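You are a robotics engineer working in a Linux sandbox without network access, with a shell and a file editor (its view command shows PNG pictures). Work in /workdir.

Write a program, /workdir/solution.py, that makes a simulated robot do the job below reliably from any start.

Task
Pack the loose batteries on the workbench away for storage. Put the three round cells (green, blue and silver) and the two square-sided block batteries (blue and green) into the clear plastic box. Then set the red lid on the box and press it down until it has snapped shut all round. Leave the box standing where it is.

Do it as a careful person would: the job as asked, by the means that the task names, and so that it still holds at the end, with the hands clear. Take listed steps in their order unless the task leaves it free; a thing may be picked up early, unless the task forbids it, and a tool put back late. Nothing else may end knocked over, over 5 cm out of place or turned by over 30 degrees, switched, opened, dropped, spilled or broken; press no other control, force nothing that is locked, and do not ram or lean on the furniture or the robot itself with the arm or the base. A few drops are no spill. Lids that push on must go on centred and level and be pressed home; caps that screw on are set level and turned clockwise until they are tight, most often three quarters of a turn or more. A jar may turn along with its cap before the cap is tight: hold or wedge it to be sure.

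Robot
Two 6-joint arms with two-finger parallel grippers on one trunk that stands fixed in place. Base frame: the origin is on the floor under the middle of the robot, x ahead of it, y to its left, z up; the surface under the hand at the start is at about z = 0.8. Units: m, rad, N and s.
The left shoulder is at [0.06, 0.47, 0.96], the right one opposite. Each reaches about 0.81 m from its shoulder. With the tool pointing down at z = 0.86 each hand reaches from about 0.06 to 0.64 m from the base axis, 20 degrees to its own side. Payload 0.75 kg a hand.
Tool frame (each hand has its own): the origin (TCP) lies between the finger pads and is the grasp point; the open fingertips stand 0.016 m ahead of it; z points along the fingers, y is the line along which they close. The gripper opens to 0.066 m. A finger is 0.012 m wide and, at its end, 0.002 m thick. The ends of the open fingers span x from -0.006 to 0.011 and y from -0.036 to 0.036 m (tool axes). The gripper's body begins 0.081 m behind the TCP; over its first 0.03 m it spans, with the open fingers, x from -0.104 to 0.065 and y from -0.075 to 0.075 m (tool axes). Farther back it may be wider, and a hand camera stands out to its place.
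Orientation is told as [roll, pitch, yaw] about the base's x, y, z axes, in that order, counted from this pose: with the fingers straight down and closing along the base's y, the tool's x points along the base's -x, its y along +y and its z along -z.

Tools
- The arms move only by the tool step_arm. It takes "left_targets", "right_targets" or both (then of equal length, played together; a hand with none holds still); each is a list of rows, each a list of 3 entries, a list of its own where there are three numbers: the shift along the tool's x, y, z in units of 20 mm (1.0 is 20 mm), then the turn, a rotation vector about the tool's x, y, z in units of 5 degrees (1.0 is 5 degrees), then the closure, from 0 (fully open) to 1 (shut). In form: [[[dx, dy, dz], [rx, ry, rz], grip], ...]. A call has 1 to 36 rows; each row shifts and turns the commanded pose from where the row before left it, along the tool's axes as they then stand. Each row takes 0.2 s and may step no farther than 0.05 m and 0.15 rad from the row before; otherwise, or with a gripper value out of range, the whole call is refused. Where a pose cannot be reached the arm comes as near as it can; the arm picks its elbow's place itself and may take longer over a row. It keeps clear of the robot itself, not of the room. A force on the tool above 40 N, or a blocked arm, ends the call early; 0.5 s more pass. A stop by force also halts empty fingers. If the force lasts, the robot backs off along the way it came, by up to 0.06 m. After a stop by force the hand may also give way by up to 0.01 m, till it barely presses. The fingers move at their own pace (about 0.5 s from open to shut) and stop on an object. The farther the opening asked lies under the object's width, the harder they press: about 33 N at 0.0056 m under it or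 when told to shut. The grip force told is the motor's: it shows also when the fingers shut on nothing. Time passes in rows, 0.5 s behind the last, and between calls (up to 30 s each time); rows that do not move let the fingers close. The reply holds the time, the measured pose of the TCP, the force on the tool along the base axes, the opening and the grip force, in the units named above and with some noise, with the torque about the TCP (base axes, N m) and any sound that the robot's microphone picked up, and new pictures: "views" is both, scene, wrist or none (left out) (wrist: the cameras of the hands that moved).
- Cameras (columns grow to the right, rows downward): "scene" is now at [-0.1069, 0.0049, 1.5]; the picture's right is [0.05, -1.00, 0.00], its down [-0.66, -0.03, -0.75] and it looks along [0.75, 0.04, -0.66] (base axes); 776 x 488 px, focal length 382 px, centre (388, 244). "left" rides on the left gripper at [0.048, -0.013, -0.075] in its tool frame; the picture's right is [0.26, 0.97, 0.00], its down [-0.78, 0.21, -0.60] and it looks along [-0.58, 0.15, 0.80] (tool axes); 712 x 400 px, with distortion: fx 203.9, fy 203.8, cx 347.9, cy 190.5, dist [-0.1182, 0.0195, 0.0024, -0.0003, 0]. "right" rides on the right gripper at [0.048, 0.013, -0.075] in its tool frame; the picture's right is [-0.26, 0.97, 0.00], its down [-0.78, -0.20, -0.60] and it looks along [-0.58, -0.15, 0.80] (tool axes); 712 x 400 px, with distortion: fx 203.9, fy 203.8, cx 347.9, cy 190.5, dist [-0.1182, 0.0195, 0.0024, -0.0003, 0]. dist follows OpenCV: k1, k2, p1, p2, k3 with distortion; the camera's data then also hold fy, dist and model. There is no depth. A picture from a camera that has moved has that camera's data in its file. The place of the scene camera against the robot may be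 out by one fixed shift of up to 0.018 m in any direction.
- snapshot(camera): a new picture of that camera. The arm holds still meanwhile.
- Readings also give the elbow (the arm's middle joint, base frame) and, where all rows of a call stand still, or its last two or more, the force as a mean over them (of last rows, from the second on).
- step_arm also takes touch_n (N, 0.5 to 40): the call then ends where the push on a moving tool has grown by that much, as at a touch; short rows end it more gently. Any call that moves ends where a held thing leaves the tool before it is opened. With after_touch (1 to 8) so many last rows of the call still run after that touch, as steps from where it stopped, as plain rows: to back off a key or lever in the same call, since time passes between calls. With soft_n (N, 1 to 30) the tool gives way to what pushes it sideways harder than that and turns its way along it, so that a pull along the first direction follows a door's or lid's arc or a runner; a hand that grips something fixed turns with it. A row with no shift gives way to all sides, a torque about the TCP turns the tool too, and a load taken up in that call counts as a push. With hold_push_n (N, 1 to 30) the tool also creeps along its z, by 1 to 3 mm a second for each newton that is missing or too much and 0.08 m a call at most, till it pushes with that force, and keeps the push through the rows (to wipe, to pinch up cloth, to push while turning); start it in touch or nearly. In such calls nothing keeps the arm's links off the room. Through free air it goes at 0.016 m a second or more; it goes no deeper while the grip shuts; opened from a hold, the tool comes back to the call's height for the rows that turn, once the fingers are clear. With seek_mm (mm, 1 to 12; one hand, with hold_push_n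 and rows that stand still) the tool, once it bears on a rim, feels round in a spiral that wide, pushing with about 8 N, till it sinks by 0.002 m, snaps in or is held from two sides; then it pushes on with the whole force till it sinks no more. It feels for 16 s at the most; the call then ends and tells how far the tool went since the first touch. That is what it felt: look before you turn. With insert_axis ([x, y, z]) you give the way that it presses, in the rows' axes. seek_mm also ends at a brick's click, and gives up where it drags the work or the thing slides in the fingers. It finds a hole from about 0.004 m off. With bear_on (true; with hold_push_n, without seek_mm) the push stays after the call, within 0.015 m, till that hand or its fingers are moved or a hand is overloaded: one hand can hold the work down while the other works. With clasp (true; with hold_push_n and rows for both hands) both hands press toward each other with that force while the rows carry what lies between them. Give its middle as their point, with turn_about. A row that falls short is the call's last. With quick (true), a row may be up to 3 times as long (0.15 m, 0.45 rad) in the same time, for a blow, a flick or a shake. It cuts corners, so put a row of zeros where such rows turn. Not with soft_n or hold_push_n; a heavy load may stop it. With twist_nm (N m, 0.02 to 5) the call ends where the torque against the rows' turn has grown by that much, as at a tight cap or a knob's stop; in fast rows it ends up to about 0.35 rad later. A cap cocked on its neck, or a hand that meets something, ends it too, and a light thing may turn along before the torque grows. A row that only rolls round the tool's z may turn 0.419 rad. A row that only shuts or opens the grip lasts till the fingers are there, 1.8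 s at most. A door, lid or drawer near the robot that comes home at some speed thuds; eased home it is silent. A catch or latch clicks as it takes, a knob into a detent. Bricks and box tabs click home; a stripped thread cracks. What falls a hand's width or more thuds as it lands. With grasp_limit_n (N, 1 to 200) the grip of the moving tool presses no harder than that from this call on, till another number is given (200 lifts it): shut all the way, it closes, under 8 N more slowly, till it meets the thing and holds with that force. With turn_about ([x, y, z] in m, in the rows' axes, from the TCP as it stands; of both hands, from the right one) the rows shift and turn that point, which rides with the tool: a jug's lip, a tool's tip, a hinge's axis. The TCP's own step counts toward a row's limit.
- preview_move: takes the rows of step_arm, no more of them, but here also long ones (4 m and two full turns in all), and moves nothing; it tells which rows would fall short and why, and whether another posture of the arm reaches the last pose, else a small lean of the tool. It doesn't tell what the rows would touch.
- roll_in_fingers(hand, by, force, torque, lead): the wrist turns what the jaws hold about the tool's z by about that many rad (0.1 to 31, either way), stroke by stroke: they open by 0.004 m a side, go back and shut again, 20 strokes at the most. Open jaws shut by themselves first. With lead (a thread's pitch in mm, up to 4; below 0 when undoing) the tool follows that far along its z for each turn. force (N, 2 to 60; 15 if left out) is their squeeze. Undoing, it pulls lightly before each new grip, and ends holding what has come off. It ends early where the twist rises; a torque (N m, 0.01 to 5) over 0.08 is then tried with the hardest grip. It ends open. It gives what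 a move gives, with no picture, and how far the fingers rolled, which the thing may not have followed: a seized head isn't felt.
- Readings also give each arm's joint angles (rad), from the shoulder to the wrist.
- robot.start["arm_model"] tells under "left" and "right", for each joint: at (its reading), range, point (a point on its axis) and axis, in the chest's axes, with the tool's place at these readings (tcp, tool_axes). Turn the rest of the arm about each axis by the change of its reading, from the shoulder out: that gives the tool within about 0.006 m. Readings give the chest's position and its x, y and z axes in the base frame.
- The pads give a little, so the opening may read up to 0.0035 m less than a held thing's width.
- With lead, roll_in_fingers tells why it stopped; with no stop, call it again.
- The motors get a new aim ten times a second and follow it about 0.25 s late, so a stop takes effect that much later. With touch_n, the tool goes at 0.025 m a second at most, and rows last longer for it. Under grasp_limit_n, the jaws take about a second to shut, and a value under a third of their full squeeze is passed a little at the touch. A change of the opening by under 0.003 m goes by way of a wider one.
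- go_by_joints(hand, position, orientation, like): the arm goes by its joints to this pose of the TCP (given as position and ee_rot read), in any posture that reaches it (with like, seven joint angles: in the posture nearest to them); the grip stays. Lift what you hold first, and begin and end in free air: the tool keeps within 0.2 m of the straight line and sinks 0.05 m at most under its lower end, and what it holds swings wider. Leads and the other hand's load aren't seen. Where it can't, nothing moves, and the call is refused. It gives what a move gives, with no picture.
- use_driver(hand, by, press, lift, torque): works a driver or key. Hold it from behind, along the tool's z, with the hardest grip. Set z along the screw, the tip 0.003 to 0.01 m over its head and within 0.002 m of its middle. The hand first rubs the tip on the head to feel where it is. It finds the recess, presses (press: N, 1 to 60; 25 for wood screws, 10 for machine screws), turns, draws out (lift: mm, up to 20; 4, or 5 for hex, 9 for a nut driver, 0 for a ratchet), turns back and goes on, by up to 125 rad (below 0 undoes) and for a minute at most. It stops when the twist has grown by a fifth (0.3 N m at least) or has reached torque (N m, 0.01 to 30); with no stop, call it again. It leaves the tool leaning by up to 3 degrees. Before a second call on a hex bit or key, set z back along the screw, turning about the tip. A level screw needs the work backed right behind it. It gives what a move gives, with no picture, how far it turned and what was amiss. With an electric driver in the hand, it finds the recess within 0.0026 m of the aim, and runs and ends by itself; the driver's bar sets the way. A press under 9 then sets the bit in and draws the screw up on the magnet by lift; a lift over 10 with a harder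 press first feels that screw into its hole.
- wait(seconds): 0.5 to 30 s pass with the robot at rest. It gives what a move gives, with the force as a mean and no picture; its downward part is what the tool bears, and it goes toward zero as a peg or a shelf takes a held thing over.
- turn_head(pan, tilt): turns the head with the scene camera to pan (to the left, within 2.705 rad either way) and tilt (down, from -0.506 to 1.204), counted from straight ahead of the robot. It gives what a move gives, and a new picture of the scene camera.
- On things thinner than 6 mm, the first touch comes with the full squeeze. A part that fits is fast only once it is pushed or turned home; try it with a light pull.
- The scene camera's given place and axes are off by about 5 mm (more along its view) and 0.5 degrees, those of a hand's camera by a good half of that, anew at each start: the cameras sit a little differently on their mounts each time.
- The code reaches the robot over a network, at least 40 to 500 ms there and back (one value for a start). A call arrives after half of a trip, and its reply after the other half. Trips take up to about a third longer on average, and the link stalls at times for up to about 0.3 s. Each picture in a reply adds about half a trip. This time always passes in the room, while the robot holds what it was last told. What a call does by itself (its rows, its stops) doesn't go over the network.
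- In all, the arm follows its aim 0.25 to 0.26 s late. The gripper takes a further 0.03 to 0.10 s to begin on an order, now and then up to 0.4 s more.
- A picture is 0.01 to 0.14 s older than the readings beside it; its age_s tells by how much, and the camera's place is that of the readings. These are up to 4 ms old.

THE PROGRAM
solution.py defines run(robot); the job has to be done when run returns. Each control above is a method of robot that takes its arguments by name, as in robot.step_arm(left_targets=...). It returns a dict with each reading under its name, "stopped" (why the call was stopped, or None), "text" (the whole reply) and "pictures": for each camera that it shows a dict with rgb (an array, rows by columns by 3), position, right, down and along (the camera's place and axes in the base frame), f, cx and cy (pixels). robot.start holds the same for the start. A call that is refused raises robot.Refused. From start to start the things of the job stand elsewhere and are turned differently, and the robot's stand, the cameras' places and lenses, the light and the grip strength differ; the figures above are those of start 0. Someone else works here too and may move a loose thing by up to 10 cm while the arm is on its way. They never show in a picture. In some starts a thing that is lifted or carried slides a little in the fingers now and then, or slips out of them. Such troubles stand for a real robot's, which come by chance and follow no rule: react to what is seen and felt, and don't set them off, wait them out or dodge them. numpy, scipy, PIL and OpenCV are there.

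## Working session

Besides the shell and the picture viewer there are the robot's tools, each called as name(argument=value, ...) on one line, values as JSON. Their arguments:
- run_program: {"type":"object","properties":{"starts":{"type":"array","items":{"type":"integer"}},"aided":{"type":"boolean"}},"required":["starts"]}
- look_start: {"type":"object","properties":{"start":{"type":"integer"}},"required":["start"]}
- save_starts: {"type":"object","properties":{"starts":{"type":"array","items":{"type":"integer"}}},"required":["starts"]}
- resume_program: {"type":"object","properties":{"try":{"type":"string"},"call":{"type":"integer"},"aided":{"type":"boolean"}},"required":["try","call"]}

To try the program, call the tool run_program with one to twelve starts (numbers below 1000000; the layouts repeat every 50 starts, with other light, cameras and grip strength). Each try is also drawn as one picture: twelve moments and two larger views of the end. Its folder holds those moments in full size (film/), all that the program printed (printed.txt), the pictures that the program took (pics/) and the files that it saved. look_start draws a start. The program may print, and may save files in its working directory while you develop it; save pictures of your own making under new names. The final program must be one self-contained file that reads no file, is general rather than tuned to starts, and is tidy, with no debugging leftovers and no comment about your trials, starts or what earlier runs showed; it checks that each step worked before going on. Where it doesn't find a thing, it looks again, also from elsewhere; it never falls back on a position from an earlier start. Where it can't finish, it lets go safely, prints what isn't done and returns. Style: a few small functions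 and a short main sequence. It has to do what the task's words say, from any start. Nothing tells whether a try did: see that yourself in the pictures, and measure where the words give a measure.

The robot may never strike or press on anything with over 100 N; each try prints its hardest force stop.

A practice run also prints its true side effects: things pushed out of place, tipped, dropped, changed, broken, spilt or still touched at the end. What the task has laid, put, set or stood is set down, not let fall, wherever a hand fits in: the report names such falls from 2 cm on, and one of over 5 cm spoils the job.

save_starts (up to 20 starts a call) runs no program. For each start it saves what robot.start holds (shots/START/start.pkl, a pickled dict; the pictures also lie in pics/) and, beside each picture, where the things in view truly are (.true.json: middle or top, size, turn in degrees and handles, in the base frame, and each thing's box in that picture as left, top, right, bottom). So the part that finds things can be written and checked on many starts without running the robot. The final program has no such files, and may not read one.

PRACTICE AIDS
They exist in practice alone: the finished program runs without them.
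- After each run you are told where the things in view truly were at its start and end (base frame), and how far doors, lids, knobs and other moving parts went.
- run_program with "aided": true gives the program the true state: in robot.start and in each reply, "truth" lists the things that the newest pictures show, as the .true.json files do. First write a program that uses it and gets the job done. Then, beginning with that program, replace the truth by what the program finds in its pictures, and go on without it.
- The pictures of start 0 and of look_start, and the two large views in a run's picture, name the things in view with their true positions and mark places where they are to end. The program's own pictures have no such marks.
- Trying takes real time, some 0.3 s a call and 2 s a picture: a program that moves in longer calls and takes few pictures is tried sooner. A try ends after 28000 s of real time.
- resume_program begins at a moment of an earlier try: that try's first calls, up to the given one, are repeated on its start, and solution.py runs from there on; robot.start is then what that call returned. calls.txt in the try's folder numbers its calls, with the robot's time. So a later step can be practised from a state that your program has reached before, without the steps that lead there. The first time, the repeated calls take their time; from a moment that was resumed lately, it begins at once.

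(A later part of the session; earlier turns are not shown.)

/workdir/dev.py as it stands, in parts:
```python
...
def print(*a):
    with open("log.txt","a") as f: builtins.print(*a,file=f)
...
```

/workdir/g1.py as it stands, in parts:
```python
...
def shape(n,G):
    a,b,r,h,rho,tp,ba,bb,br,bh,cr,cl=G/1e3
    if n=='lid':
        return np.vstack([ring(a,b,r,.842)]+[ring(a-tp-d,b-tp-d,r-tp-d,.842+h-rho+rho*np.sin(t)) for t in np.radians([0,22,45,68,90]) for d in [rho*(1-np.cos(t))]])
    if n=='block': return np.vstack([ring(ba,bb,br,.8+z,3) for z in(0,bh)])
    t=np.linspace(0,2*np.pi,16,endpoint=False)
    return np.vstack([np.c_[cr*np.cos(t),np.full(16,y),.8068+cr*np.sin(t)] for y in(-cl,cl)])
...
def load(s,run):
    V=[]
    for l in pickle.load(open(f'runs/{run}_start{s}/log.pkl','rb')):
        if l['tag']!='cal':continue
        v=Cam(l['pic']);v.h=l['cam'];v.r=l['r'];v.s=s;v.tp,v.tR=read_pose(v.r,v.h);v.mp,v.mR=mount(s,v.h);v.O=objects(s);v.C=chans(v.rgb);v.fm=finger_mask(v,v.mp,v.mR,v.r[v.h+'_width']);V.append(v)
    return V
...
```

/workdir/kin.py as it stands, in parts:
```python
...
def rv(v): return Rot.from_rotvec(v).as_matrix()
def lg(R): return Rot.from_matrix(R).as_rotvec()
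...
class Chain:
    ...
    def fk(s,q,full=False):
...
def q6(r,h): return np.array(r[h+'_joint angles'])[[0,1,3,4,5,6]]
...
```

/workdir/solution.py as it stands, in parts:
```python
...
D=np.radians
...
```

View /workdir/v/a.png

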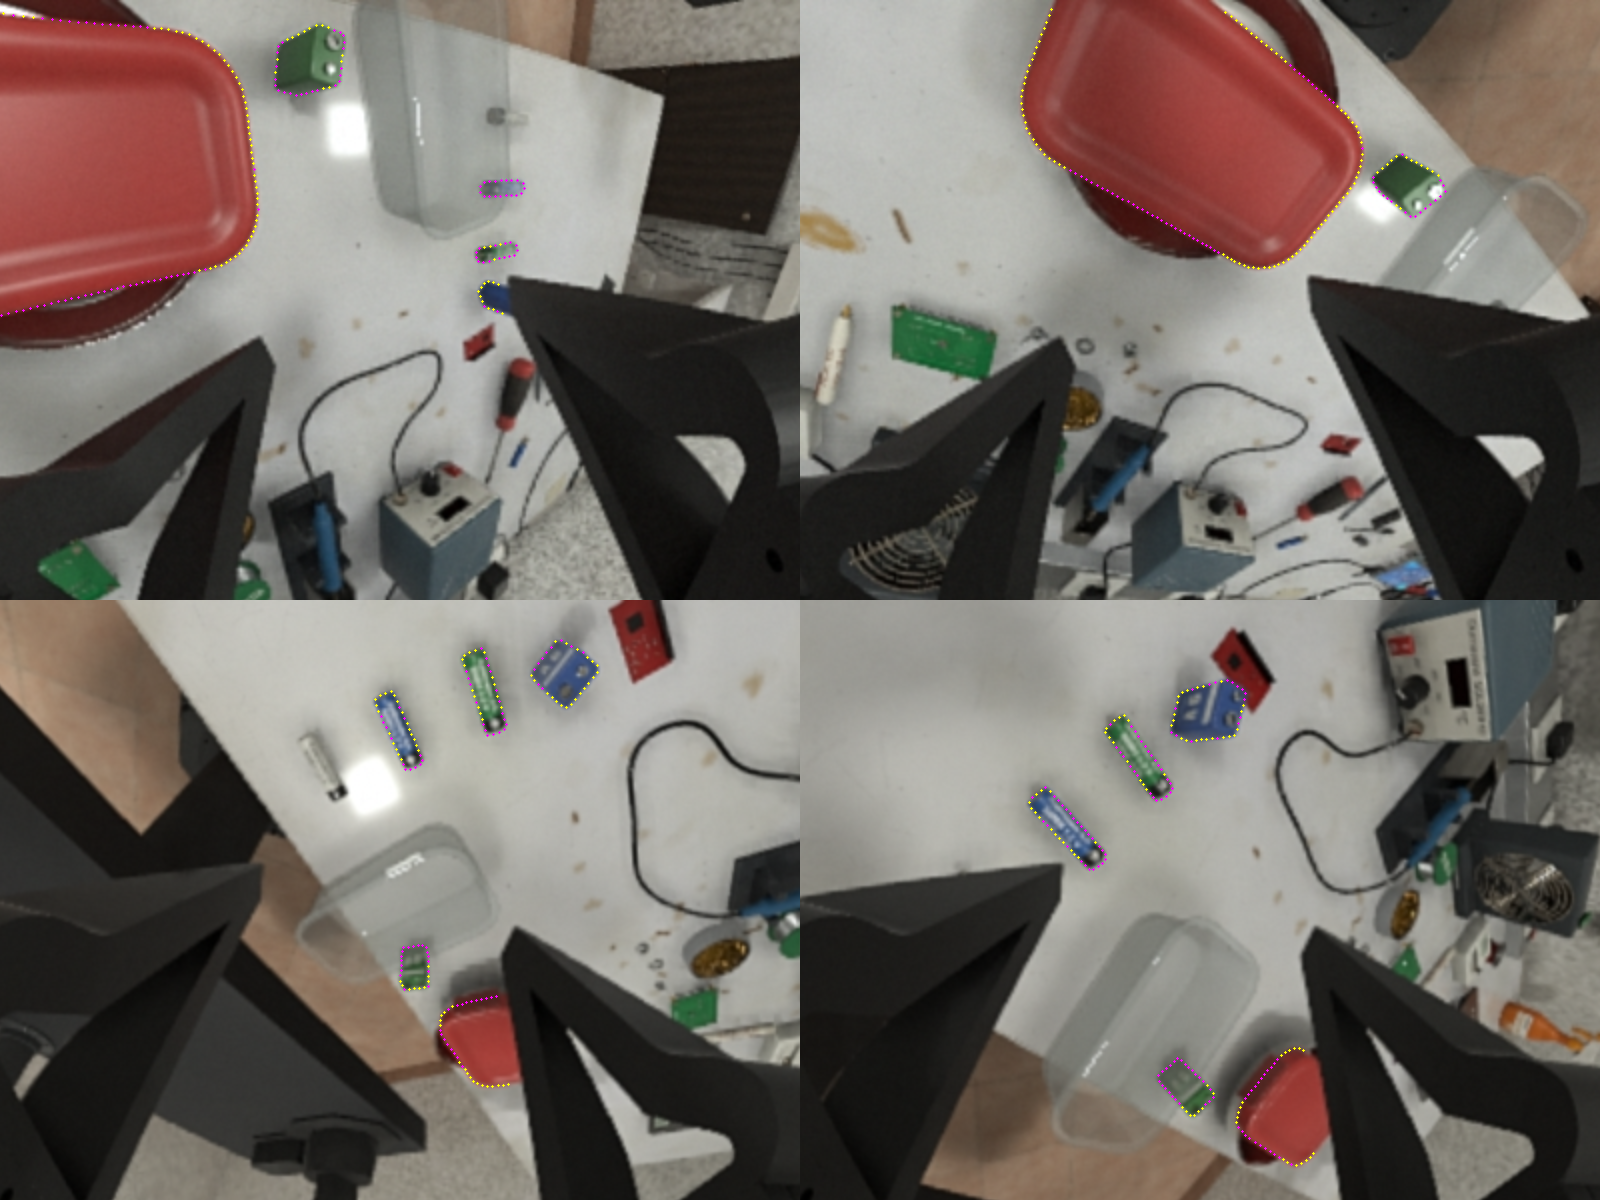

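```bash
cd /workdir && cat > g2.py <<'E'
from kin import *
import pickle
np.set_printoptions(precision=2,suppress=True,linewidth=200)
O=pickle.load(open('gt.pkl','rb'));d0=pickle.load(open('shots/0/start.pkl','rb'))
def feats(o,c,kind):
    q=q6(o['r'],o['h']);p,R,J,pt=c.fk(q,True);J=J.copy();J[:3]*=1e3*np.pi/180
    F=[]
    if 'T' in kind: F.append(np.block([[R,np.zeros((3,3))],[np.zeros((3,3)),R]]))
    if 't' in kind: F.append(np.vstack([R,np.zeros((3,3))]))
    if 'r' in kind: F.append(np.vstack([np.zeros((3,3)),R]))
    if 'B' in kind: F.append(np.eye(6))
    if 'b' in kind: F.append(np.eye(6)[:,:3])
    if 'J' in kind: F.append(J)
    if 'j' in kind: F.append(np.vstack([0*J[:3],J[3:]]))
    if 'k' in kind: F.append(np.vstack([J[:3],0*J[3:]]))
    if 'G' in kind:
        com=[(pt[1]+pt[2])/2,(pt[2]+pt[4])/2,pt[4]*.5+p*.5];m=[.8,.75,.8]
        tau=[sum(mm*np.cross(cc-pt[i],[0,0,-9.8])@J[3:,i] for mm,cc in zip(m[k:],com[k:])) for i,k in ((1,0),(2,1),(3,2),(4,2))]
        F.append(J[:,1:5]*tau)
    return np.hstack(F)
for s in(0,1,2,4):
  for h in('right','left'):
    c=Chain(d0,h);V=[o for o in O if o['s']==s and o['h']==h and o['res']<0.3 and o['n']>35]
    print('==',s,h,len(V))
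    for kind in('T','J','TJ','TJG','rb','tj','jk'):
        A=[feats(o,c,kind) for o in V];W=[np.linalg.cholesky(np.linalg.inv(o['cov']+np.diag([.3,.3,.3,.08,.08,.08])**2)).T for o in V];w=np.ones(len(V))
        for it in range(5):
            AA=np.vstack([k*x@a for k,x,a in zip(w,W,A)]);b=np.concatenate([k*x@o['d'] for k,x,o in zip(w,W,V)])
            x=np.linalg.solve(AA.T@AA+np.eye(AA.shape[1])/25,AA.T@b);e=np.array([o['d']-a@x for o,a in zip(V,A)]);chi=np.array([np.linalg.norm(a@b) for a,b in zip(W,e)]);w=1/np.sqrt(1+(chi/4)**2)
        print(kind,np.median(chi).round(2),np.median(np.abs(e),0),x)
E
python3 g2.py
```

```text
== 0 right 36
T 11.27 [1.36 1.07 0.63 0.49 0.73 0.12] [ 1.31  1.18 -0.11 -1.35  0.12 -4.15]
J 4.26 [0.59 1.3  0.8  0.21 0.21 0.09] [-0.15 -0.47  0.69  1.03 -1.04 -4.51]
TJ 3.24 [0.54 0.72 0.76 0.18 0.24 0.08] [ 1.01 -0.09 -0.66 -0.29 -0.07 -2.26 -0.17 -0.27  0.51  0.97 -0.91 -2.26]
TJG 2.7 [0.46 0.84 0.62 0.22 0.24 0.06] [ 0.9   0.05  0.15 -0.27 -0.08 -2.24 -0.15 -0.84  0.24  0.96 -0.89 -2.25  0.07  0.09  0.39 -0.15]
rb 9.56 [1.28 1.25 1.3  0.58 0.7  0.15] [-1.18  0.21 -4.15 -1.31  2.68 -0.34]
tj 4.61 [1.42 1.12 0.83 0.17 0.34 0.09] [ 0.95  1.09 -0.63 -0.33 -0.02 -0.02  1.33 -0.87 -4.72]
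jk 3.96 [0.49 1.33 0.8  0.19 0.3  0.07] [-0.31 -0.06 -0.06  1.03 -0.81 -4.66 -0.05 -0.36  0.52  0.76 -0.74 -3.02]
== 0 left 30
T 11.84 [1.52 1.19 0.8  0.93 0.39 0.21] [ 1.36  0.88  1.41  0.13  0.62 -3.13]
J 2.49 [0.97 0.76 0.6  0.16 0.37 0.06] [-0.05  0.44 -0.49 -0.43  0.95  3.16]
TJ 2.29 [0.82 0.83 0.52 0.14 0.29 0.1 ] [ 0.22  0.64  0.08  0.24 -0.02 -1.57 -0.04  0.42 -0.47 -0.45  0.92  1.57]
TJG 2.09 [0.91 0.73 0.48 0.11 0.33 0.09] [ 0.36  0.57 -0.88  0.22 -0.04 -1.59 -0.03  0.7  -0.64 -0.47  0.93  1.59 -0.02  0.02 -0.35  0.  ]
rb 8.34 [1.51 2.42 1.67 0.89 0.46 0.25] [-0.03  0.3  -2.99  0.41  3.59 -2.81]
tj 4.42 [1.77 1.32 0.91 0.25 0.39 0.14] [ 0.68 -0.06  0.8  -0.19  0.11  0.11 -0.67  0.95  3.16]
jk 2.18 [0.91 0.75 0.45 0.15 0.3  0.08] [-0.11  0.06  0.06 -0.36  0.96  3.08 -0.04  0.38 -0.43 -0.53  0.72 -0.24]
== 1 right 36
T 35.61 [1.7  4.71 3.23 1.18 2.73 0.62] [-2.96 -0.12  1.08  1.22 -1.81 -0.19]
J 3.85 [0.96 0.47 0.77 0.13 0.18 0.11] [ 2.01  0.33 -0.28 -4.64 -1.03  2.5 ]
TJ 2.76 [0.86 0.42 0.69 0.15 0.25 0.08] [ 0.31  0.65 -0.02 -0.18 -0.03  1.26  2.02  0.37 -0.33 -4.73 -0.93  1.26]
TJG 2.94 [0.89 0.36 0.54 0.15 0.23 0.08] [ 0.27  0.62  0.03 -0.19 -0.03  1.26  2.01  0.68 -0.53 -4.71 -0.9   1.26 -0.05  0.05  0.09 -0.1 ]
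rb 30.61 [6.95 2.8  3.54 1.23 3.09 0.64] [ 1.01 -1.31  0.06  7.64  1.09 -0.41]
tj 11.51 [2.22 2.76 2.98 0.48 0.49 0.22] [-0.83  1.54  3.75  3.81  0.2   0.2  -4.76 -2.04  4.18]
jk 3.97 [0.9  0.5  0.67 0.12 0.19 0.09] [ 1.78  0.    0.   -4.64 -0.98  2.27  2.1   0.35 -0.31 -4.86 -1.   -3.91]
== 1 left 34
T 17.51 [3.41 2.41 1.98 0.76 1.51 0.27] [4.28 1.88 1.02 0.43 0.48 1.61]
J 3.46 [1.23 0.67 0.74 0.21 0.36 0.12] [-0.88 -0.06  0.    1.1   1.2  -2.62]
TJ 2.97 [1.1  0.76 0.71 0.15 0.29 0.11] [ 0.22  0.82 -0.31  0.24 -0.23  1.32 -0.87  0.12 -0.16  1.09  1.34 -1.32]
TJG 2.67 [0.9  0.87 0.67 0.21 0.27 0.15] [ 0.44  0.82 -1.08  0.23 -0.28  1.33 -0.89  0.48  0.04  1.13  1.35 -1.33 -0.03 -0.09 -0.48  0.04]
rb 10.07 [4.52 2.21 2.71 0.68 1.75 0.29] [ 0.37  0.04  1.72 -3.33  6.9  -1.43]
tj 9.53 [1.28 4.74 0.76 0.75 0.25 0.45] [-0.19  1.01 -1.59 -1.58  0.03  0.03  0.82  1.86 -2.94]
jk 3.18 [0.74 0.85 0.57 0.2  0.22 0.13] [-0.61  0.03  0.03  1.34  1.22 -2.42 -0.89 -0.1   0.    0.88  1.08  0.03]
== 2 right 36
T 34.49 [3.4  4.68 1.68 1.1  1.54 0.35] [-1.02 -5.06  1.18  2.42  1.59 -0.14]
J 7.17 [1.29 1.5  0.76 0.19 0.42 0.15] [-0.48  0.91 -1.09 -0.79  2.92 -0.71]
TJ 5.96 [1.37 1.09 0.84 0.2  0.43 0.14] [-1.54  0.24  0.83  0.   -0.03 -0.37 -0.46  0.72 -0.95 -0.74  2.95 -0.37]
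TJG 4.35 [0.86 1.11 0.47 0.25 0.37 0.09] [-1.01  0.13 -1.87 -0.08 -0.09 -0.39 -0.5   2.15 -1.21 -0.72  2.97 -0.39 -0.14  0.01 -1.24 -0.34]
rb 25.78 [1.7  1.54 1.59 1.13 1.37 0.38] [ 2.2   1.29 -0.32  0.69 -8.41 -1.34]
tj 18.79 [2.58 5.78 1.39 0.81 0.49 0.32] [-0.47 -3.5   1.26 -0.14  0.09  0.09 -1.49  3.12 -0.07]
jk 6.29 [0.6  1.57 0.57 0.16 0.2  0.09] [ 0.35  0.19  0.19 -0.44  2.64  0.09 -0.6   0.66 -0.79 -0.69  2.26  0.17]
== 2 left 31
T 29.93 [2.19 3.42 2.87 0.87 1.37 0.78] [-4.14  2.67 -1.98 -1.47  0.46  4.36]
J 3.61 [0.84 0.83 0.95 0.23 0.43 0.13] [ 1.25  0.33 -0.56 -3.11 -0.17 -2.23]
TJ 2.62 [0.98 0.49 0.77 0.17 0.32 0.08] [ 0.62  0.02 -0.79  0.23 -0.24  1.09  1.27  0.57 -0.82 -3.17 -0.02 -1.09]
TJG 2.59 [0.89 0.42 0.97 0.15 0.36 0.08] [ 0.65  0.02 -1.24  0.23 -0.26  1.1   1.26  0.98 -1.02 -3.16  0.01 -1.1  -0.04  0.03 -0.11 -0.14]
rb 23.11 [4.76 2.52 2.96 1.19 1.37 0.66] [-1.14 -0.13  4.31  5.96 -1.31  2.53]
tj 8.78 [1.82 3.05 3.56 0.54 0.7  0.15] [-1.01 -0.33  1.63  2.74 -0.07 -0.07 -3.26 -0.8  -0.76]
jk 3.65 [0.58 0.6  0.86 0.25 0.31 0.12] [ 1.03 -0.15 -0.15 -3.03 -0.01 -2.47  1.36  0.17 -0.32 -3.46 -0.53 -1.9 ]
== 4 right 36
T 12.43 [1.   1.95 1.75 0.75 0.99 0.21] [ 0.07  0.06  0.74  0.35 -0.41 -4.07]
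J 3.49 [0.4  0.69 0.51 0.17 0.25 0.09] [ 0.76  0.13 -0.15 -1.54 -0.3  -3.26]
TJ 2.14 [0.42 0.51 0.47 0.14 0.18 0.06] [ 0.48  0.34 -0.25 -0.28 -0.02 -1.61  0.79  0.24 -0.27 -1.68 -0.2  -1.61]
TJG 2.17 [0.44 0.52 0.45 0.14 0.16 0.06] [ 0.42  0.35 -0.14 -0.28 -0.03 -1.61  0.79  0.12 -0.46 -1.68 -0.21 -1.61  0.01  0.06  0.08 -0.15]
rb 12.08 [2.09 1.46 1.75 0.75 1.03 0.23] [ 0.32 -0.29 -4.02  1.21  0.54 -0.56]
tj 7.69 [1.08 1.48 1.75 0.21 0.36 0.08] [ 0.19  0.96  1.24  1.39 -0.06 -0.06 -1.34 -0.43 -2.62]
jk 3.23 [0.41 0.7  0.33 0.19 0.21 0.07] [ 0.48 -0.05 -0.05 -1.56 -0.25 -3.54  0.83  0.28 -0.39 -1.74  0.02 -4.19]
== 4 left 31
T 25.93 [2.43 1.75 1.29 0.67 0.83 0.41] [-0.34 -2.51 -1.57  1.85 -1.19 -2.8 ]
J 4.22 [0.77 1.   1.25 0.22 0.31 0.14] [-0.29 -0.52  0.31  1.98 -0.8   2.31]
TJ 3.09 [0.68 1.23 1.08 0.16 0.21 0.09] [ 1.04  0.12 -1.08  0.35 -0.21 -1.19 -0.26 -0.2   0.01  1.85 -0.65  1.19]
TJG 3.02 [0.5  1.12 0.76 0.17 0.16 0.11] [ 0.97  0.22 -0.45  0.38 -0.25 -1.23 -0.21 -0.65  0.74  1.75 -0.65  1.23  0.05 -0.19  0.37  0.02]
rb 17.21 [1.39 3.4  1.27 1.19 0.73 0.31] [ 1.52 -0.41 -3.   -3.61 -5.66  1.69]
tj 6.84 [1.84 2.22 1.37 0.3  0.35 0.22] [-0.16 -1.64 -1.7  -0.59 -0.27 -0.27  2.41 -0.75  1.73]
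jk 4.39 [0.81 1.08 1.03 0.14 0.33 0.14] [-0.64 -0.18 -0.18  2.03 -0.75  1.92 -0.07 -0.43  0.23  1.36 -0.62 -1.25]
```

```bash
cd /workdir && python3 -c "import matplotlib" ; cat > g3.py <<'E'
from kin import *
import pickle,cv2
np.set_printoptions(precision=2,suppress=True,linewidth=200)
O=pickle.load(open('gt.pkl','rb'));d0=pickle.load(open('shots/0/start.pkl','rb'))
im=np.full((8*190,6*260,3),255,np.uint8);row=0
for s in(0,1,2,4):
  for h in('right','left'):
    c=Chain(d0,h);V=[o for o in O if o['s']==s and o['h']==h]
    for a,b in zip(V,[V[0]]+V): a['dq']=q6(a['r'],h)-q6(b['r'],h)
    V=[o for o in V if o['res']<0.3 and o['n']>35]
    for o in V:
        q=q6(o['r'],h);p,R,J,pt=c.fk(q,True);o['q']=q
        com=[(pt[1]+pt[2])/2,(pt[2]+pt[4])/2,p+R@[-0.012,0,-0.12]];m=[.8,.75,.8]
        o['tau']=np.array([o['dq'][0]*10]+[sum(mm*np.cross(cc-pt[i],[0,0,-9.8])@J[3:,i] for mm,cc in zip(m[k:],com[k:])) for i,k in ((1,0),(2,1),(3,2),(4,2),(5,2))])
        o['W']=np.linalg.inv(o['cov']+np.diag([.3,.3,.3,.08,.08,.08])**2)
    x=np.zeros(6)
    for it in range(4):
        H=np.zeros((6,6));g=np.zeros(6)
        for o in V:
            p0,R0=c.fk(o['q']);p,R,J,_=c.fk(o['q']+np.radians(x),True);J[:3]*=1e3*np.pi/180
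            o['e']=o['d']-np.r_[(p-p0)*1e3+R@[.5,.4,0],np.degrees(lg(R@R0.T))+R@[.25 if h=='left' else -.25,0,0]];o['J']=J;w=1/(1+o['e']@o['W']@o['e']/25)
            H+=w*J.T@o['W']@J;g+=w*J.T@o['W']@o['e']
        x+=np.linalg.solve(H,g)
    print(s,h,x)
    E=np.array([np.linalg.solve(o['J'].T@o['W']@o['J']+np.eye(6)/.5**2,o['J'].T@o['W']@o['e']) for o in V]);T=np.array([o['tau'] for o in V])
    print('  ',E.std(0),T.min(0),T.max(0))
    for j in range(6):
        cv2.rectangle(im,(j*260,row*190),(j*260+255,row*190+185),(0,0,0));cv2.line(im,(j*260,row*190+92),(j*260+255,row*190+92),(200,200,200))
        lo,hi=T[:,j].min(),T[:,j].max()
        if lo<0<hi: u=int(j*260+10+235*(0-lo)/(hi-lo));cv2.line(im,(u,row*190),(u,row*190+185),(200,200,200))
        for t,e in zip(T[:,j],E[:,j]): cv2.circle(im,(int(j*260+10+235*(t-lo)/(hi-lo)),int(row*190+92-np.clip(e*150,-90,90))),3,(0,0,255),-1)
    row+=1
cv2.imwrite('v/a.png',im)
E
python3 g3.py
```

```text
0 right [-0.15 -0.41  0.6   0.95 -0.92 -4.5 ]
   [0.18 0.13 0.2  0.26 0.22 0.23] [-6.86  2.89  3.13 -0.41 -0.23 -0.05] [6.63 7.95 3.58 0.42 0.27 0.07]
0 left [-0.03  0.45 -0.52 -0.45  0.95  3.16]
   [0.13 0.09 0.12 0.16 0.1  0.14] [-8.27  5.8   3.27 -0.48 -0.11 -0.07] [5.67 8.29 3.69 0.47 0.42 0.06]
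1 right [ 2.    0.47 -0.38 -4.76 -0.79  2.55]
   [0.22 0.23 0.31 0.36 0.46 0.43] [-7.27  2.48  3.03 -0.38 -0.28 -0.05] [7.55 7.94 3.73 0.36 0.36 0.07]
1 left [-0.88  0.03 -0.09  1.02  1.28 -2.62]
   [0.14 0.11 0.13 0.21 0.19 0.17] [-8.97  3.33  3.13 -0.45 -0.25 -0.06] [7.92 7.95 3.6  0.47 0.34 0.07]
2 right [-0.45  1.04 -1.26 -0.9   3.05 -0.66]
   [0.22 0.22 0.38 0.3  0.25 0.4 ] [-6.51  3.33  3.17 -0.41 -0.23 -0.05] [7.3  8.19 3.6  0.31 0.29 0.07]
2 left [ 1.26  0.35 -0.57 -3.15 -0.19 -2.22]
   [0.08 0.14 0.23 0.2  0.18 0.2 ] [-6.35  5.13  3.3  -0.4  -0.13 -0.07] [5.24 8.71 3.64 0.39 0.44 0.05]
4 right [ 0.78  0.17 -0.19 -1.69 -0.28 -3.21]
   [0.1  0.12 0.21 0.19 0.17 0.16] [-6.2   3.85  3.24 -0.4  -0.1  -0.05] [6.81 8.4  3.64 0.33 0.31 0.07]
4 left [-0.25 -0.48  0.28  1.89 -0.82  2.34]
   [0.15 0.11 0.25 0.17 0.19 0.21] [-7.33  4.44  3.23 -0.33 -0.17 -0.06] [6.99 8.27 3.59 0.44 0.46 0.06]Traceback (most recent call last):
  File "<string>", line 1, in <module>
    import matplotlib
ModuleNotFoundError: No module named 'matplotlib'
```

View /workdir/v/a.png

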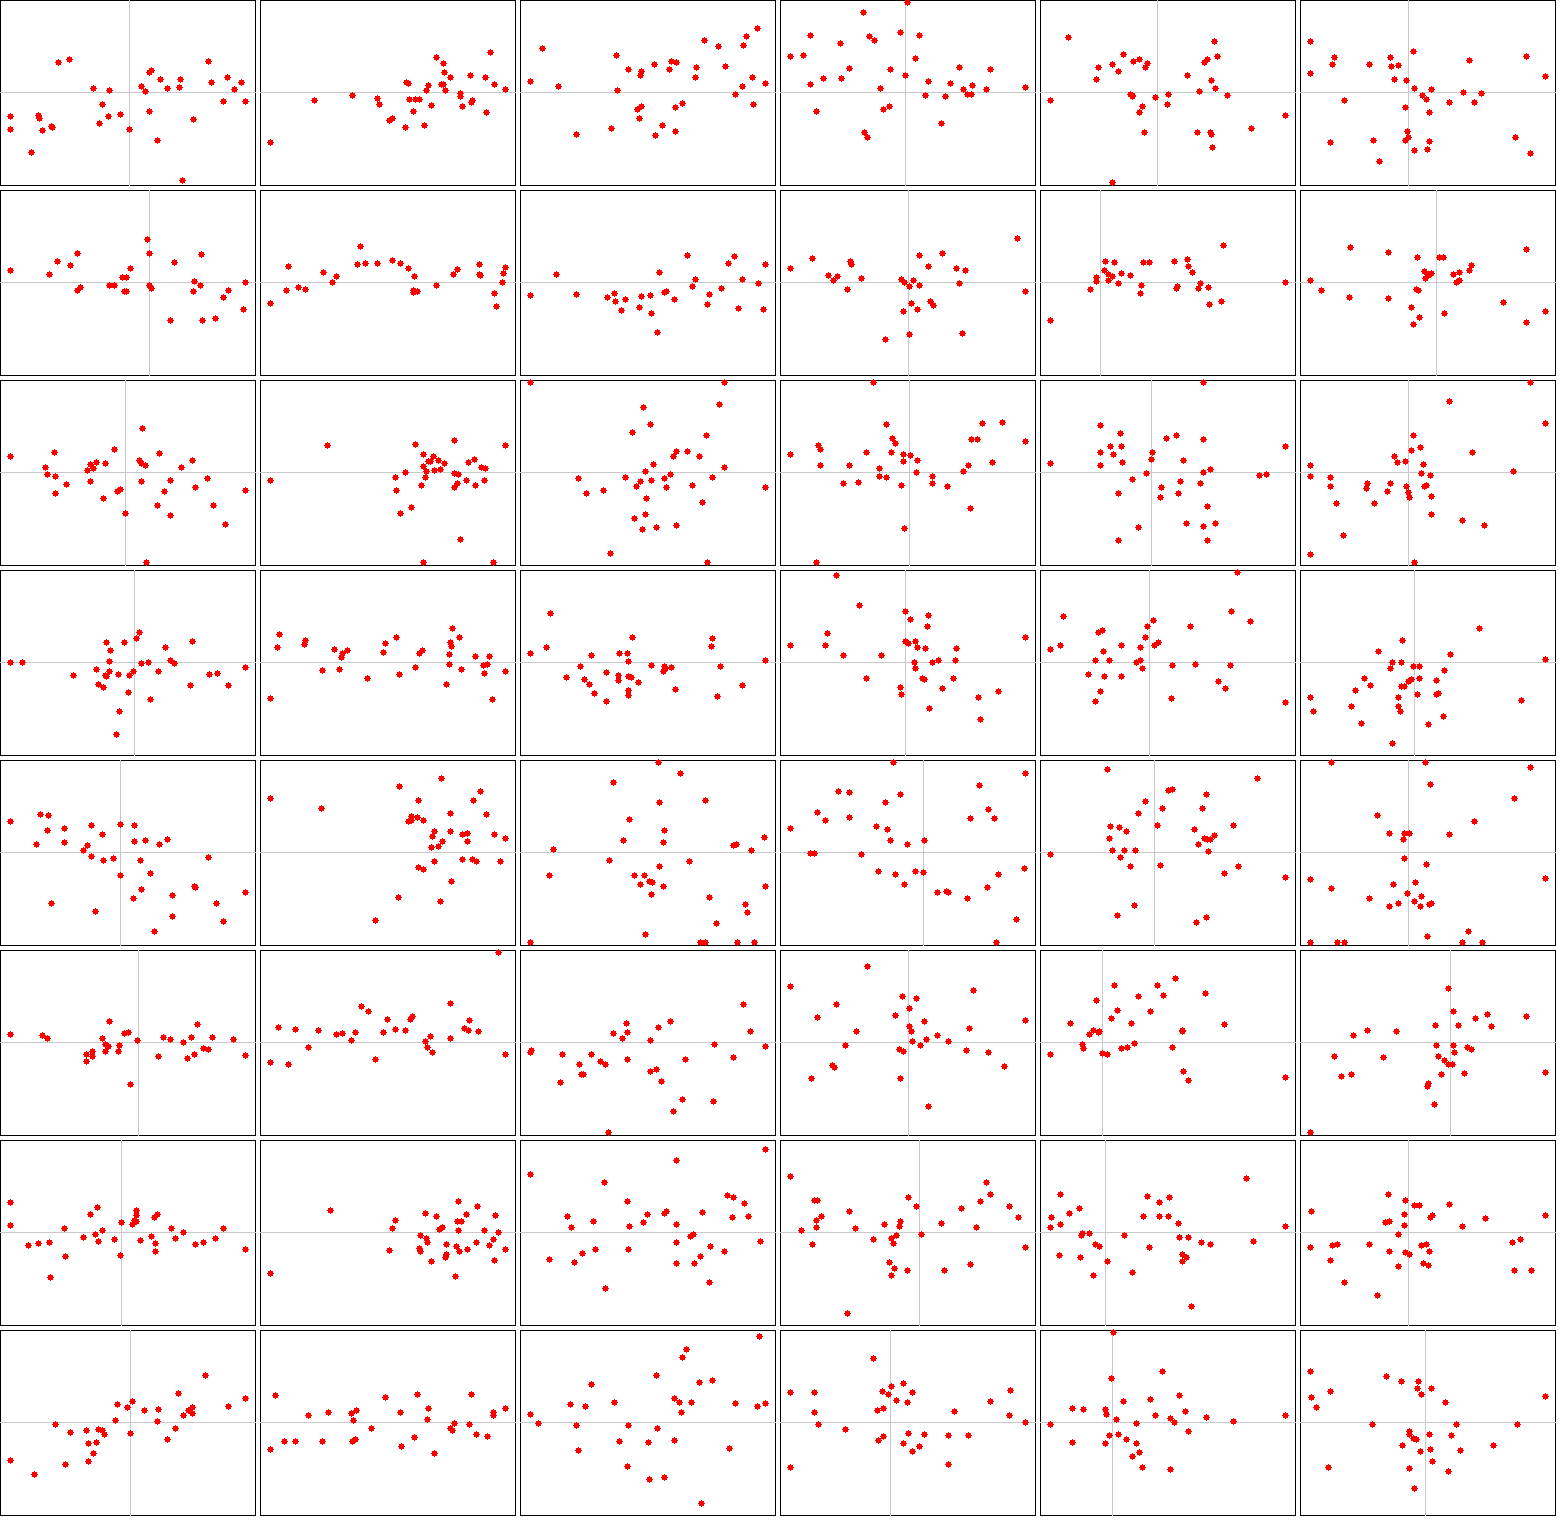

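```bash
cd /workdir && python3 - <<'E'
import re
s=open('g2.py').read()
s=s.replace("('T','J','TJ','TJG','rb','tj','jk')","('JT','JTb','JTB','jkT','jkTb','JTbG')").replace("np.median(np.abs(e),0),x)","x)")
open('g2.py','w').write(s)
E
python3 g2.py
```

```text
== 0 right 36
JT 3.24 [ 1.01 -0.09 -0.66 -0.29 -0.07 -2.26 -0.17 -0.27  0.51  0.97 -0.91 -2.26]
JTb 2.12 [ 0.54  0.09 -0.29 -0.25 -0.02 -2.29 -3.15 -0.56 -1.26 -0.28 -0.05 -0.12  0.86 -0.69 -2.29]
JTB 1.99 [ 0.59  0.16 -0.32 -0.21 -0.04 -2.33 -2.99 -0.68 -0.26  0.23  0.12 -0.15 -0.24  0.07 -0.12  0.73 -0.71 -2.33]
jkT 2.5 [ 0.89  0.16 -1.66 -0.22 -0.04 -2.3  -0.27 -0.03 -0.03  1.01 -0.73 -2.3  -0.08  0.06  0.19  0.73 -0.41 -0.  ]
jkTb 2.02 [ 0.59  0.16 -0.36 -0.22 -0.03 -2.28 -3.1  -0.57 -1.18 -0.25 -0.06 -0.06  0.96 -0.72 -2.28 -0.24 -0.   -0.18  0.69 -0.64 -0.  ]
JTbG 1.92 [ 0.55  0.12 -1.38 -0.24 -0.02 -2.28 -2.89 -0.39 -2.6  -0.27 -0.18  0.19  0.85 -0.67 -2.28  0.01 -0.08 -0.25 -0.2 ]
== 0 left 30
JT 2.29 [ 0.22  0.64  0.08  0.24 -0.02 -1.57 -0.04  0.42 -0.47 -0.45  0.92  1.57]
JTb 1.79 [ 0.45  0.35 -0.27  0.2  -0.06 -1.63  2.38 -0.64  1.72  0.07  0.38 -0.14 -0.41  0.89  1.63]
JTB 1.72 [ 0.48  0.36 -0.16  0.22 -0.07 -1.65  2.53 -0.39  1.79  0.04 -0.13 -0.01  0.1   0.37 -0.13 -0.34  0.89  1.65]
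jkT 2.15 [ 0.37  0.46  0.66  0.19 -0.07 -1.56 -0.07  0.05  0.05 -0.45  0.91  1.56 -0.07  0.24 -0.28 -0.36  0.6   0.  ]
jkTb 1.75 [ 0.49  0.31 -0.03  0.2  -0.08 -1.61  2.83 -0.14  1.59  0.04  0.11  0.11 -0.43  0.9   1.61  0.14  0.32 -0.09 -0.38  0.81  0.  ]
JTbG 1.69 [ 0.45  0.33 -1.14  0.2  -0.06 -1.63  2.74 -0.99  0.32  0.08  0.14  0.07 -0.42  0.93  1.63  0.02 -0.04 -0.17 -0.14]
== 1 right 36
JT 2.76 [ 0.31  0.65 -0.02 -0.18 -0.03  1.26  2.02  0.37 -0.33 -4.73 -0.93  1.26]
JTb 2.33 [ 0.16  0.25 -0.6  -0.18 -0.02  1.09 -2.13  3.15 -1.66  1.65  0.07 -0.08 -4.78 -0.85  1.09]
JTB 2.22 [ 0.25  0.27 -0.52 -0.16 -0.07  1.04 -2.13  3.22 -1.95  0.07  0.31 -0.15  1.67  0.02 -0.1  -4.93 -0.85  1.04]
jkT 2.57 [ 0.38  0.72 -0.2  -0.17 -0.04  1.16  1.83  0.01  0.01 -4.63 -0.88  1.16  2.13  0.43 -0.42 -5.09 -0.84 -0.  ]
jkTb 2.29 [ 0.23  0.32 -0.74 -0.17 -0.03  1.1  -2.29  3.2  -1.68  1.69  0.01  0.01 -4.66 -0.87  1.1   1.66  0.16 -0.21 -4.95 -0.71 -0.  ]
JTbG 2.21 [ 0.11  0.24  0.05 -0.19 -0.02  1.09 -2.    3.32 -0.92  1.66  0.09 -0.05 -4.77 -0.89  1.09 -0.01  0.01  0.32 -0.02]
== 1 left 34
JT 2.97 [ 0.22  0.82 -0.31  0.24 -0.23  1.32 -0.87  0.12 -0.16  1.09  1.34 -1.32]
JTb 1.81 [ 0.52  0.55 -0.45  0.26 -0.21  1.12  5.17  0.83  1.25 -0.4  -0.03  0.25  1.26  1.27 -1.12]
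JTB 1.74 [ 0.5   0.55 -0.57  0.26 -0.2   1.12  4.91  0.77  1.78 -0.1  -0.05 -0.04 -0.44  0.07  0.23  1.25  1.28 -1.12]
jkT 2.58 [ 0.26  0.69 -0.23  0.22 -0.24  1.19 -0.55  0.04  0.04  1.3   1.38 -1.19 -0.92  0.02 -0.09  1.01  1.11  0.  ]
jkTb 1.67 [ 0.48  0.51 -0.48  0.25 -0.2   1.15  4.81  0.64  1.88 -0.44  0.11  0.11  1.32  1.3  -1.15 -0.41  0.05  0.25  1.1   1.24  0.  ]
JTbG 1.73 [ 0.57  0.59 -1.31  0.27 -0.23  1.12  5.18  0.7  -0.07 -0.4  -0.1   0.6   1.25  1.32 -1.12  0.   -0.11 -0.21 -0.08]
== 2 right 36
JT 5.96 [-1.54  0.24  0.83  0.   -0.03 -0.37 -0.46  0.72 -0.95 -0.74  2.95 -0.37]
JTb 1.84 [ 0.12  0.32 -0.03 -0.17 -0.14 -0.06 10.07 -1.36  1.09  0.23  0.09  0.38 -0.46  2.61 -0.07]
JTB 1.89 [ 0.09  0.31 -0.09 -0.18 -0.12 -0.03 10.03 -1.33  1.32 -0.05 -0.16  0.1   0.21  0.12  0.39 -0.38  2.61 -0.03]
jkT 4.64 [-0.92  0.13  3.02 -0.12 -0.17 -0.04  0.23  0.19  0.19 -0.5   2.66 -0.04 -0.56  0.11 -0.43 -0.72  1.99  0.  ]
jkTb 1.81 [ 0.11  0.31 -0.35 -0.16 -0.13 -0.08 10.41 -1.45 -0.45  0.21  0.25  0.25 -0.47  2.56 -0.08  0.27  0.04  0.22 -0.46  2.85 -0.  ]
JTbG 1.91 [ 0.2   0.34 -1.34 -0.17 -0.16 -0.05 10.18 -1.55 -0.3   0.26  0.17  0.54 -0.46  2.67 -0.05 -0.   -0.07 -0.37 -0.25]
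== 2 left 31
JT 2.62 [ 0.62  0.02 -0.79  0.23 -0.24  1.09  1.27  0.57 -0.82 -3.17 -0.02 -1.09]
JTb 2.06 [ 0.81  0.25 -1.36  0.19 -0.29  1.24 -1.86 -3.46 -1.45  0.91  0.31 -0.57 -3.21  0.01 -1.24]
JTB 2.02 [ 0.84  0.18 -1.41  0.15 -0.3   1.34 -1.5  -3.51 -1.7  -0.14  0.43  0.26  0.98  0.27 -0.6  -3.45  0.02 -1.34]
jkT 2.39 [ 0.7  -0.15 -0.12  0.19 -0.29  1.18  1.08 -0.12 -0.12 -3.12  0.06 -1.18  1.34  0.29 -0.47 -3.39 -0.51  0.  ]
jkTb 1.99 [ 0.78  0.24 -1.03  0.18 -0.29  1.26 -2.66 -3.72 -0.9   0.91 -0.14 -0.14 -3.13  0.1  -1.26  0.88  0.28 -0.49 -3.44 -0.22  0.  ]
JTbG 2.07 [ 0.82  0.25 -1.91  0.19 -0.31  1.24 -1.75 -3.53 -2.11  0.91  0.39 -0.53 -3.21  0.06 -1.24 -0.01 -0.02 -0.08 -0.23]
== 4 right 36
JT 2.14 [ 0.48  0.34 -0.25 -0.28 -0.02 -1.61  0.79  0.24 -0.27 -1.68 -0.2  -1.61]
JTb 1.78 [ 0.28  0.18 -0.45 -0.24 -0.01 -1.72 -2.27  1.53 -0.61  0.53  0.27 -0.4  -1.72 -0.13 -1.72]
JTB 1.68 [ 0.35  0.23 -0.45 -0.21 -0.03 -1.76 -2.38  1.58  0.06  0.16  0.11 -0.08  0.53  0.34 -0.4  -1.82 -0.14 -1.76]
jkT 1.94 [ 0.46  0.46 -0.68 -0.23 -0.02 -1.7   0.59 -0.05 -0.05 -1.63 -0.17 -1.7   0.87  0.38 -0.45 -1.92  0.03 -0.  ]
jkTb 1.68 [ 0.35  0.25 -0.61 -0.22 -0.02 -1.72 -2.34  1.74 -0.64  0.55 -0.06 -0.06 -1.63 -0.15 -1.72  0.54  0.33 -0.49 -1.87 -0.   -0.  ]
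JTbG 1.75 [ 0.29  0.17 -0.88 -0.24 -0.02 -1.72 -2.19  1.58 -1.13  0.54  0.26 -0.6  -1.72 -0.1  -1.72  0.    0.06 -0.09 -0.23]
== 4 left 31
JT 3.09 [ 1.04  0.12 -1.08  0.35 -0.21 -1.19 -0.26 -0.2   0.01  1.85 -0.65  1.19]
JTb 2.71 [ 0.7   0.34 -0.62  0.34 -0.25 -1.1  -4.55  0.61 -0.19 -0.49  0.23 -0.66  1.7  -0.59  1.11]
JTB 1.98 [ 0.6   0.22 -0.79  0.26 -0.22 -1.   -5.41  0.05 -0.17 -0.28  0.43  0.13 -0.56  0.29 -0.75  1.39 -0.57  1.  ]
jkT 3.1 [ 0.94  0.02 -1.76  0.32 -0.18 -1.1  -0.41 -0.18 -0.18  1.9  -0.56  1.1  -0.13  0.   -0.14  1.43 -0.38  0.  ]
jkTb 2.07 [ 0.59  0.32 -0.59  0.31 -0.23 -1.09 -6.66 -0.47 -0.82 -0.45 -0.22 -0.22  1.82 -0.54  1.09 -0.68  0.22 -0.76  1.36 -0.67  0.  ]
JTbG 2.7 [ 0.72  0.36 -0.77  0.34 -0.26 -1.1  -4.54  0.55 -0.29 -0.49  0.28 -0.12  1.69 -0.58  1.1  -0.01 -0.16  0.01  0.03]
```

```bash
cd /workdir && cat > h1.py <<'E'
from kin import *
import pickle,cv2,re
np.set_printoptions(precision=2,suppress=True,linewidth=200)
d0=pickle.load(open('shots/0/start.pkl','rb'))
im=np.full((8*190,6*260,3),255,np.uint8);row=0
for s in(0,1,2,4):
  for h in('right','left'):
    c=Chain(d0,h);D=[];prev=None
    for l in open(f'runs/005_start{s}/printed.txt'):
        if not l.startswith(' '+h[0]):continue
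        a=[np.array(x.replace(',',' ').split(),float) for x in re.findall(r'\[([^\]]*)\]',l)]
        p,e,er,F,q=a[:5];_,R,J,pt=c.fk(q,True);eq=np.linalg.solve(J,np.r_[e/1e3,np.radians(er)])
        pc=p-e/1e3;Rc=rv(-np.radians(er))@R
        com=[(pt[1]+pt[2])/2,(pt[2]+pt[4])/2,p+R@[-0.012,0,-0.12]];m=[.8,.75,.8]
        tau=np.array([q[0]]+[sum(mm*np.cross(cc-pt[i],[0,0,-9.8])@J[3:,i] for mm,cc in zip(m[k:],com[k:])) for i,k in ((1,0),(2,1),(3,2),(4,2),(5,2))])
        if prev is not None: D.append((eq,np.linalg.solve(J,np.r_[pc-prev[0],lg(Rc@prev[1].T)]),tau))
        prev=pc,Rc
    E,V,T=map(np.array,zip(*D))
    print(s,h,[(np.median(E[V[:,j]>.1,j]*1e3).round(1).item(),np.median(E[V[:,j]<-.1,j]*1e3).round(1).item()) for j in range(6)])
    for j in range(6):
        cv2.rectangle(im,(j*260,row*190),(j*260+255,row*190+185),(0,0,0));cv2.line(im,(j*260,row*190+92),(j*260+255,row*190+92),(200,200,200))
        lo,hi=T[:,j].min(),T[:,j].max()
        for t,e,v in zip(T[:,j],E[:,j],V[:,j]): cv2.circle(im,(int(j*260+10+235*(t-lo)/(hi-lo)),int(row*190+92-np.clip(e*3000,-90,90))),3,(0,0,255) if v>.1 else (255,0,0) if v<-.1 else (160,160,160),-1)
    row+=1
cv2.imwrite('v/a.png',im)
E
python3 h1.py
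```

```text
0 right [(-3.7, 3.1), (-9.3, 21.0), (-13.9, 4.0), (-4.8, 3.1), (-3.5, 10.5), (-5.9, 5.9)]
0 left [(-2.9, 1.7), (-9.8, 28.5), (-8.8, 9.9), (-1.6, 5.7), (-6.8, 8.0), (-7.6, 2.7)]
1 right [(-3.9, 3.1), (-12.7, 20.3), (-11.9, 13.5), (-3.0, 3.0), (-5.8, 8.5), (-3.7, 8.8)]
1 left [(-2.9, 3.3), (-3.6, 30.8), (-14.2, 7.9), (-9.6, -1.7), (-6.4, 8.4), (-1.0, 9.0)]
2 right [(-3.3, 1.2), (-6.7, 26.4), (-12.2, 8.6), (-3.0, 6.0), (-1.8, 9.1), (-6.9, 6.1)]
2 left [(-3.0, 2.2), (-5.4, 32.2), (-15.1, 1.7), (-2.4, 6.8), (2.4, 11.6), (-10.6, 3.0)]
4 right [(-3.2, 0.8), (-11.0, 25.8), (-9.7, 7.4), (-1.8, 6.9), (-3.9, 10.8), (-6.4, 7.8)]
4 left [(-2.6, 3.4), (-12.5, 26.8), (-9.8, 14.1), (-8.2, 0.5), (-6.5, 7.4), (-3.9, 9.5)]
```

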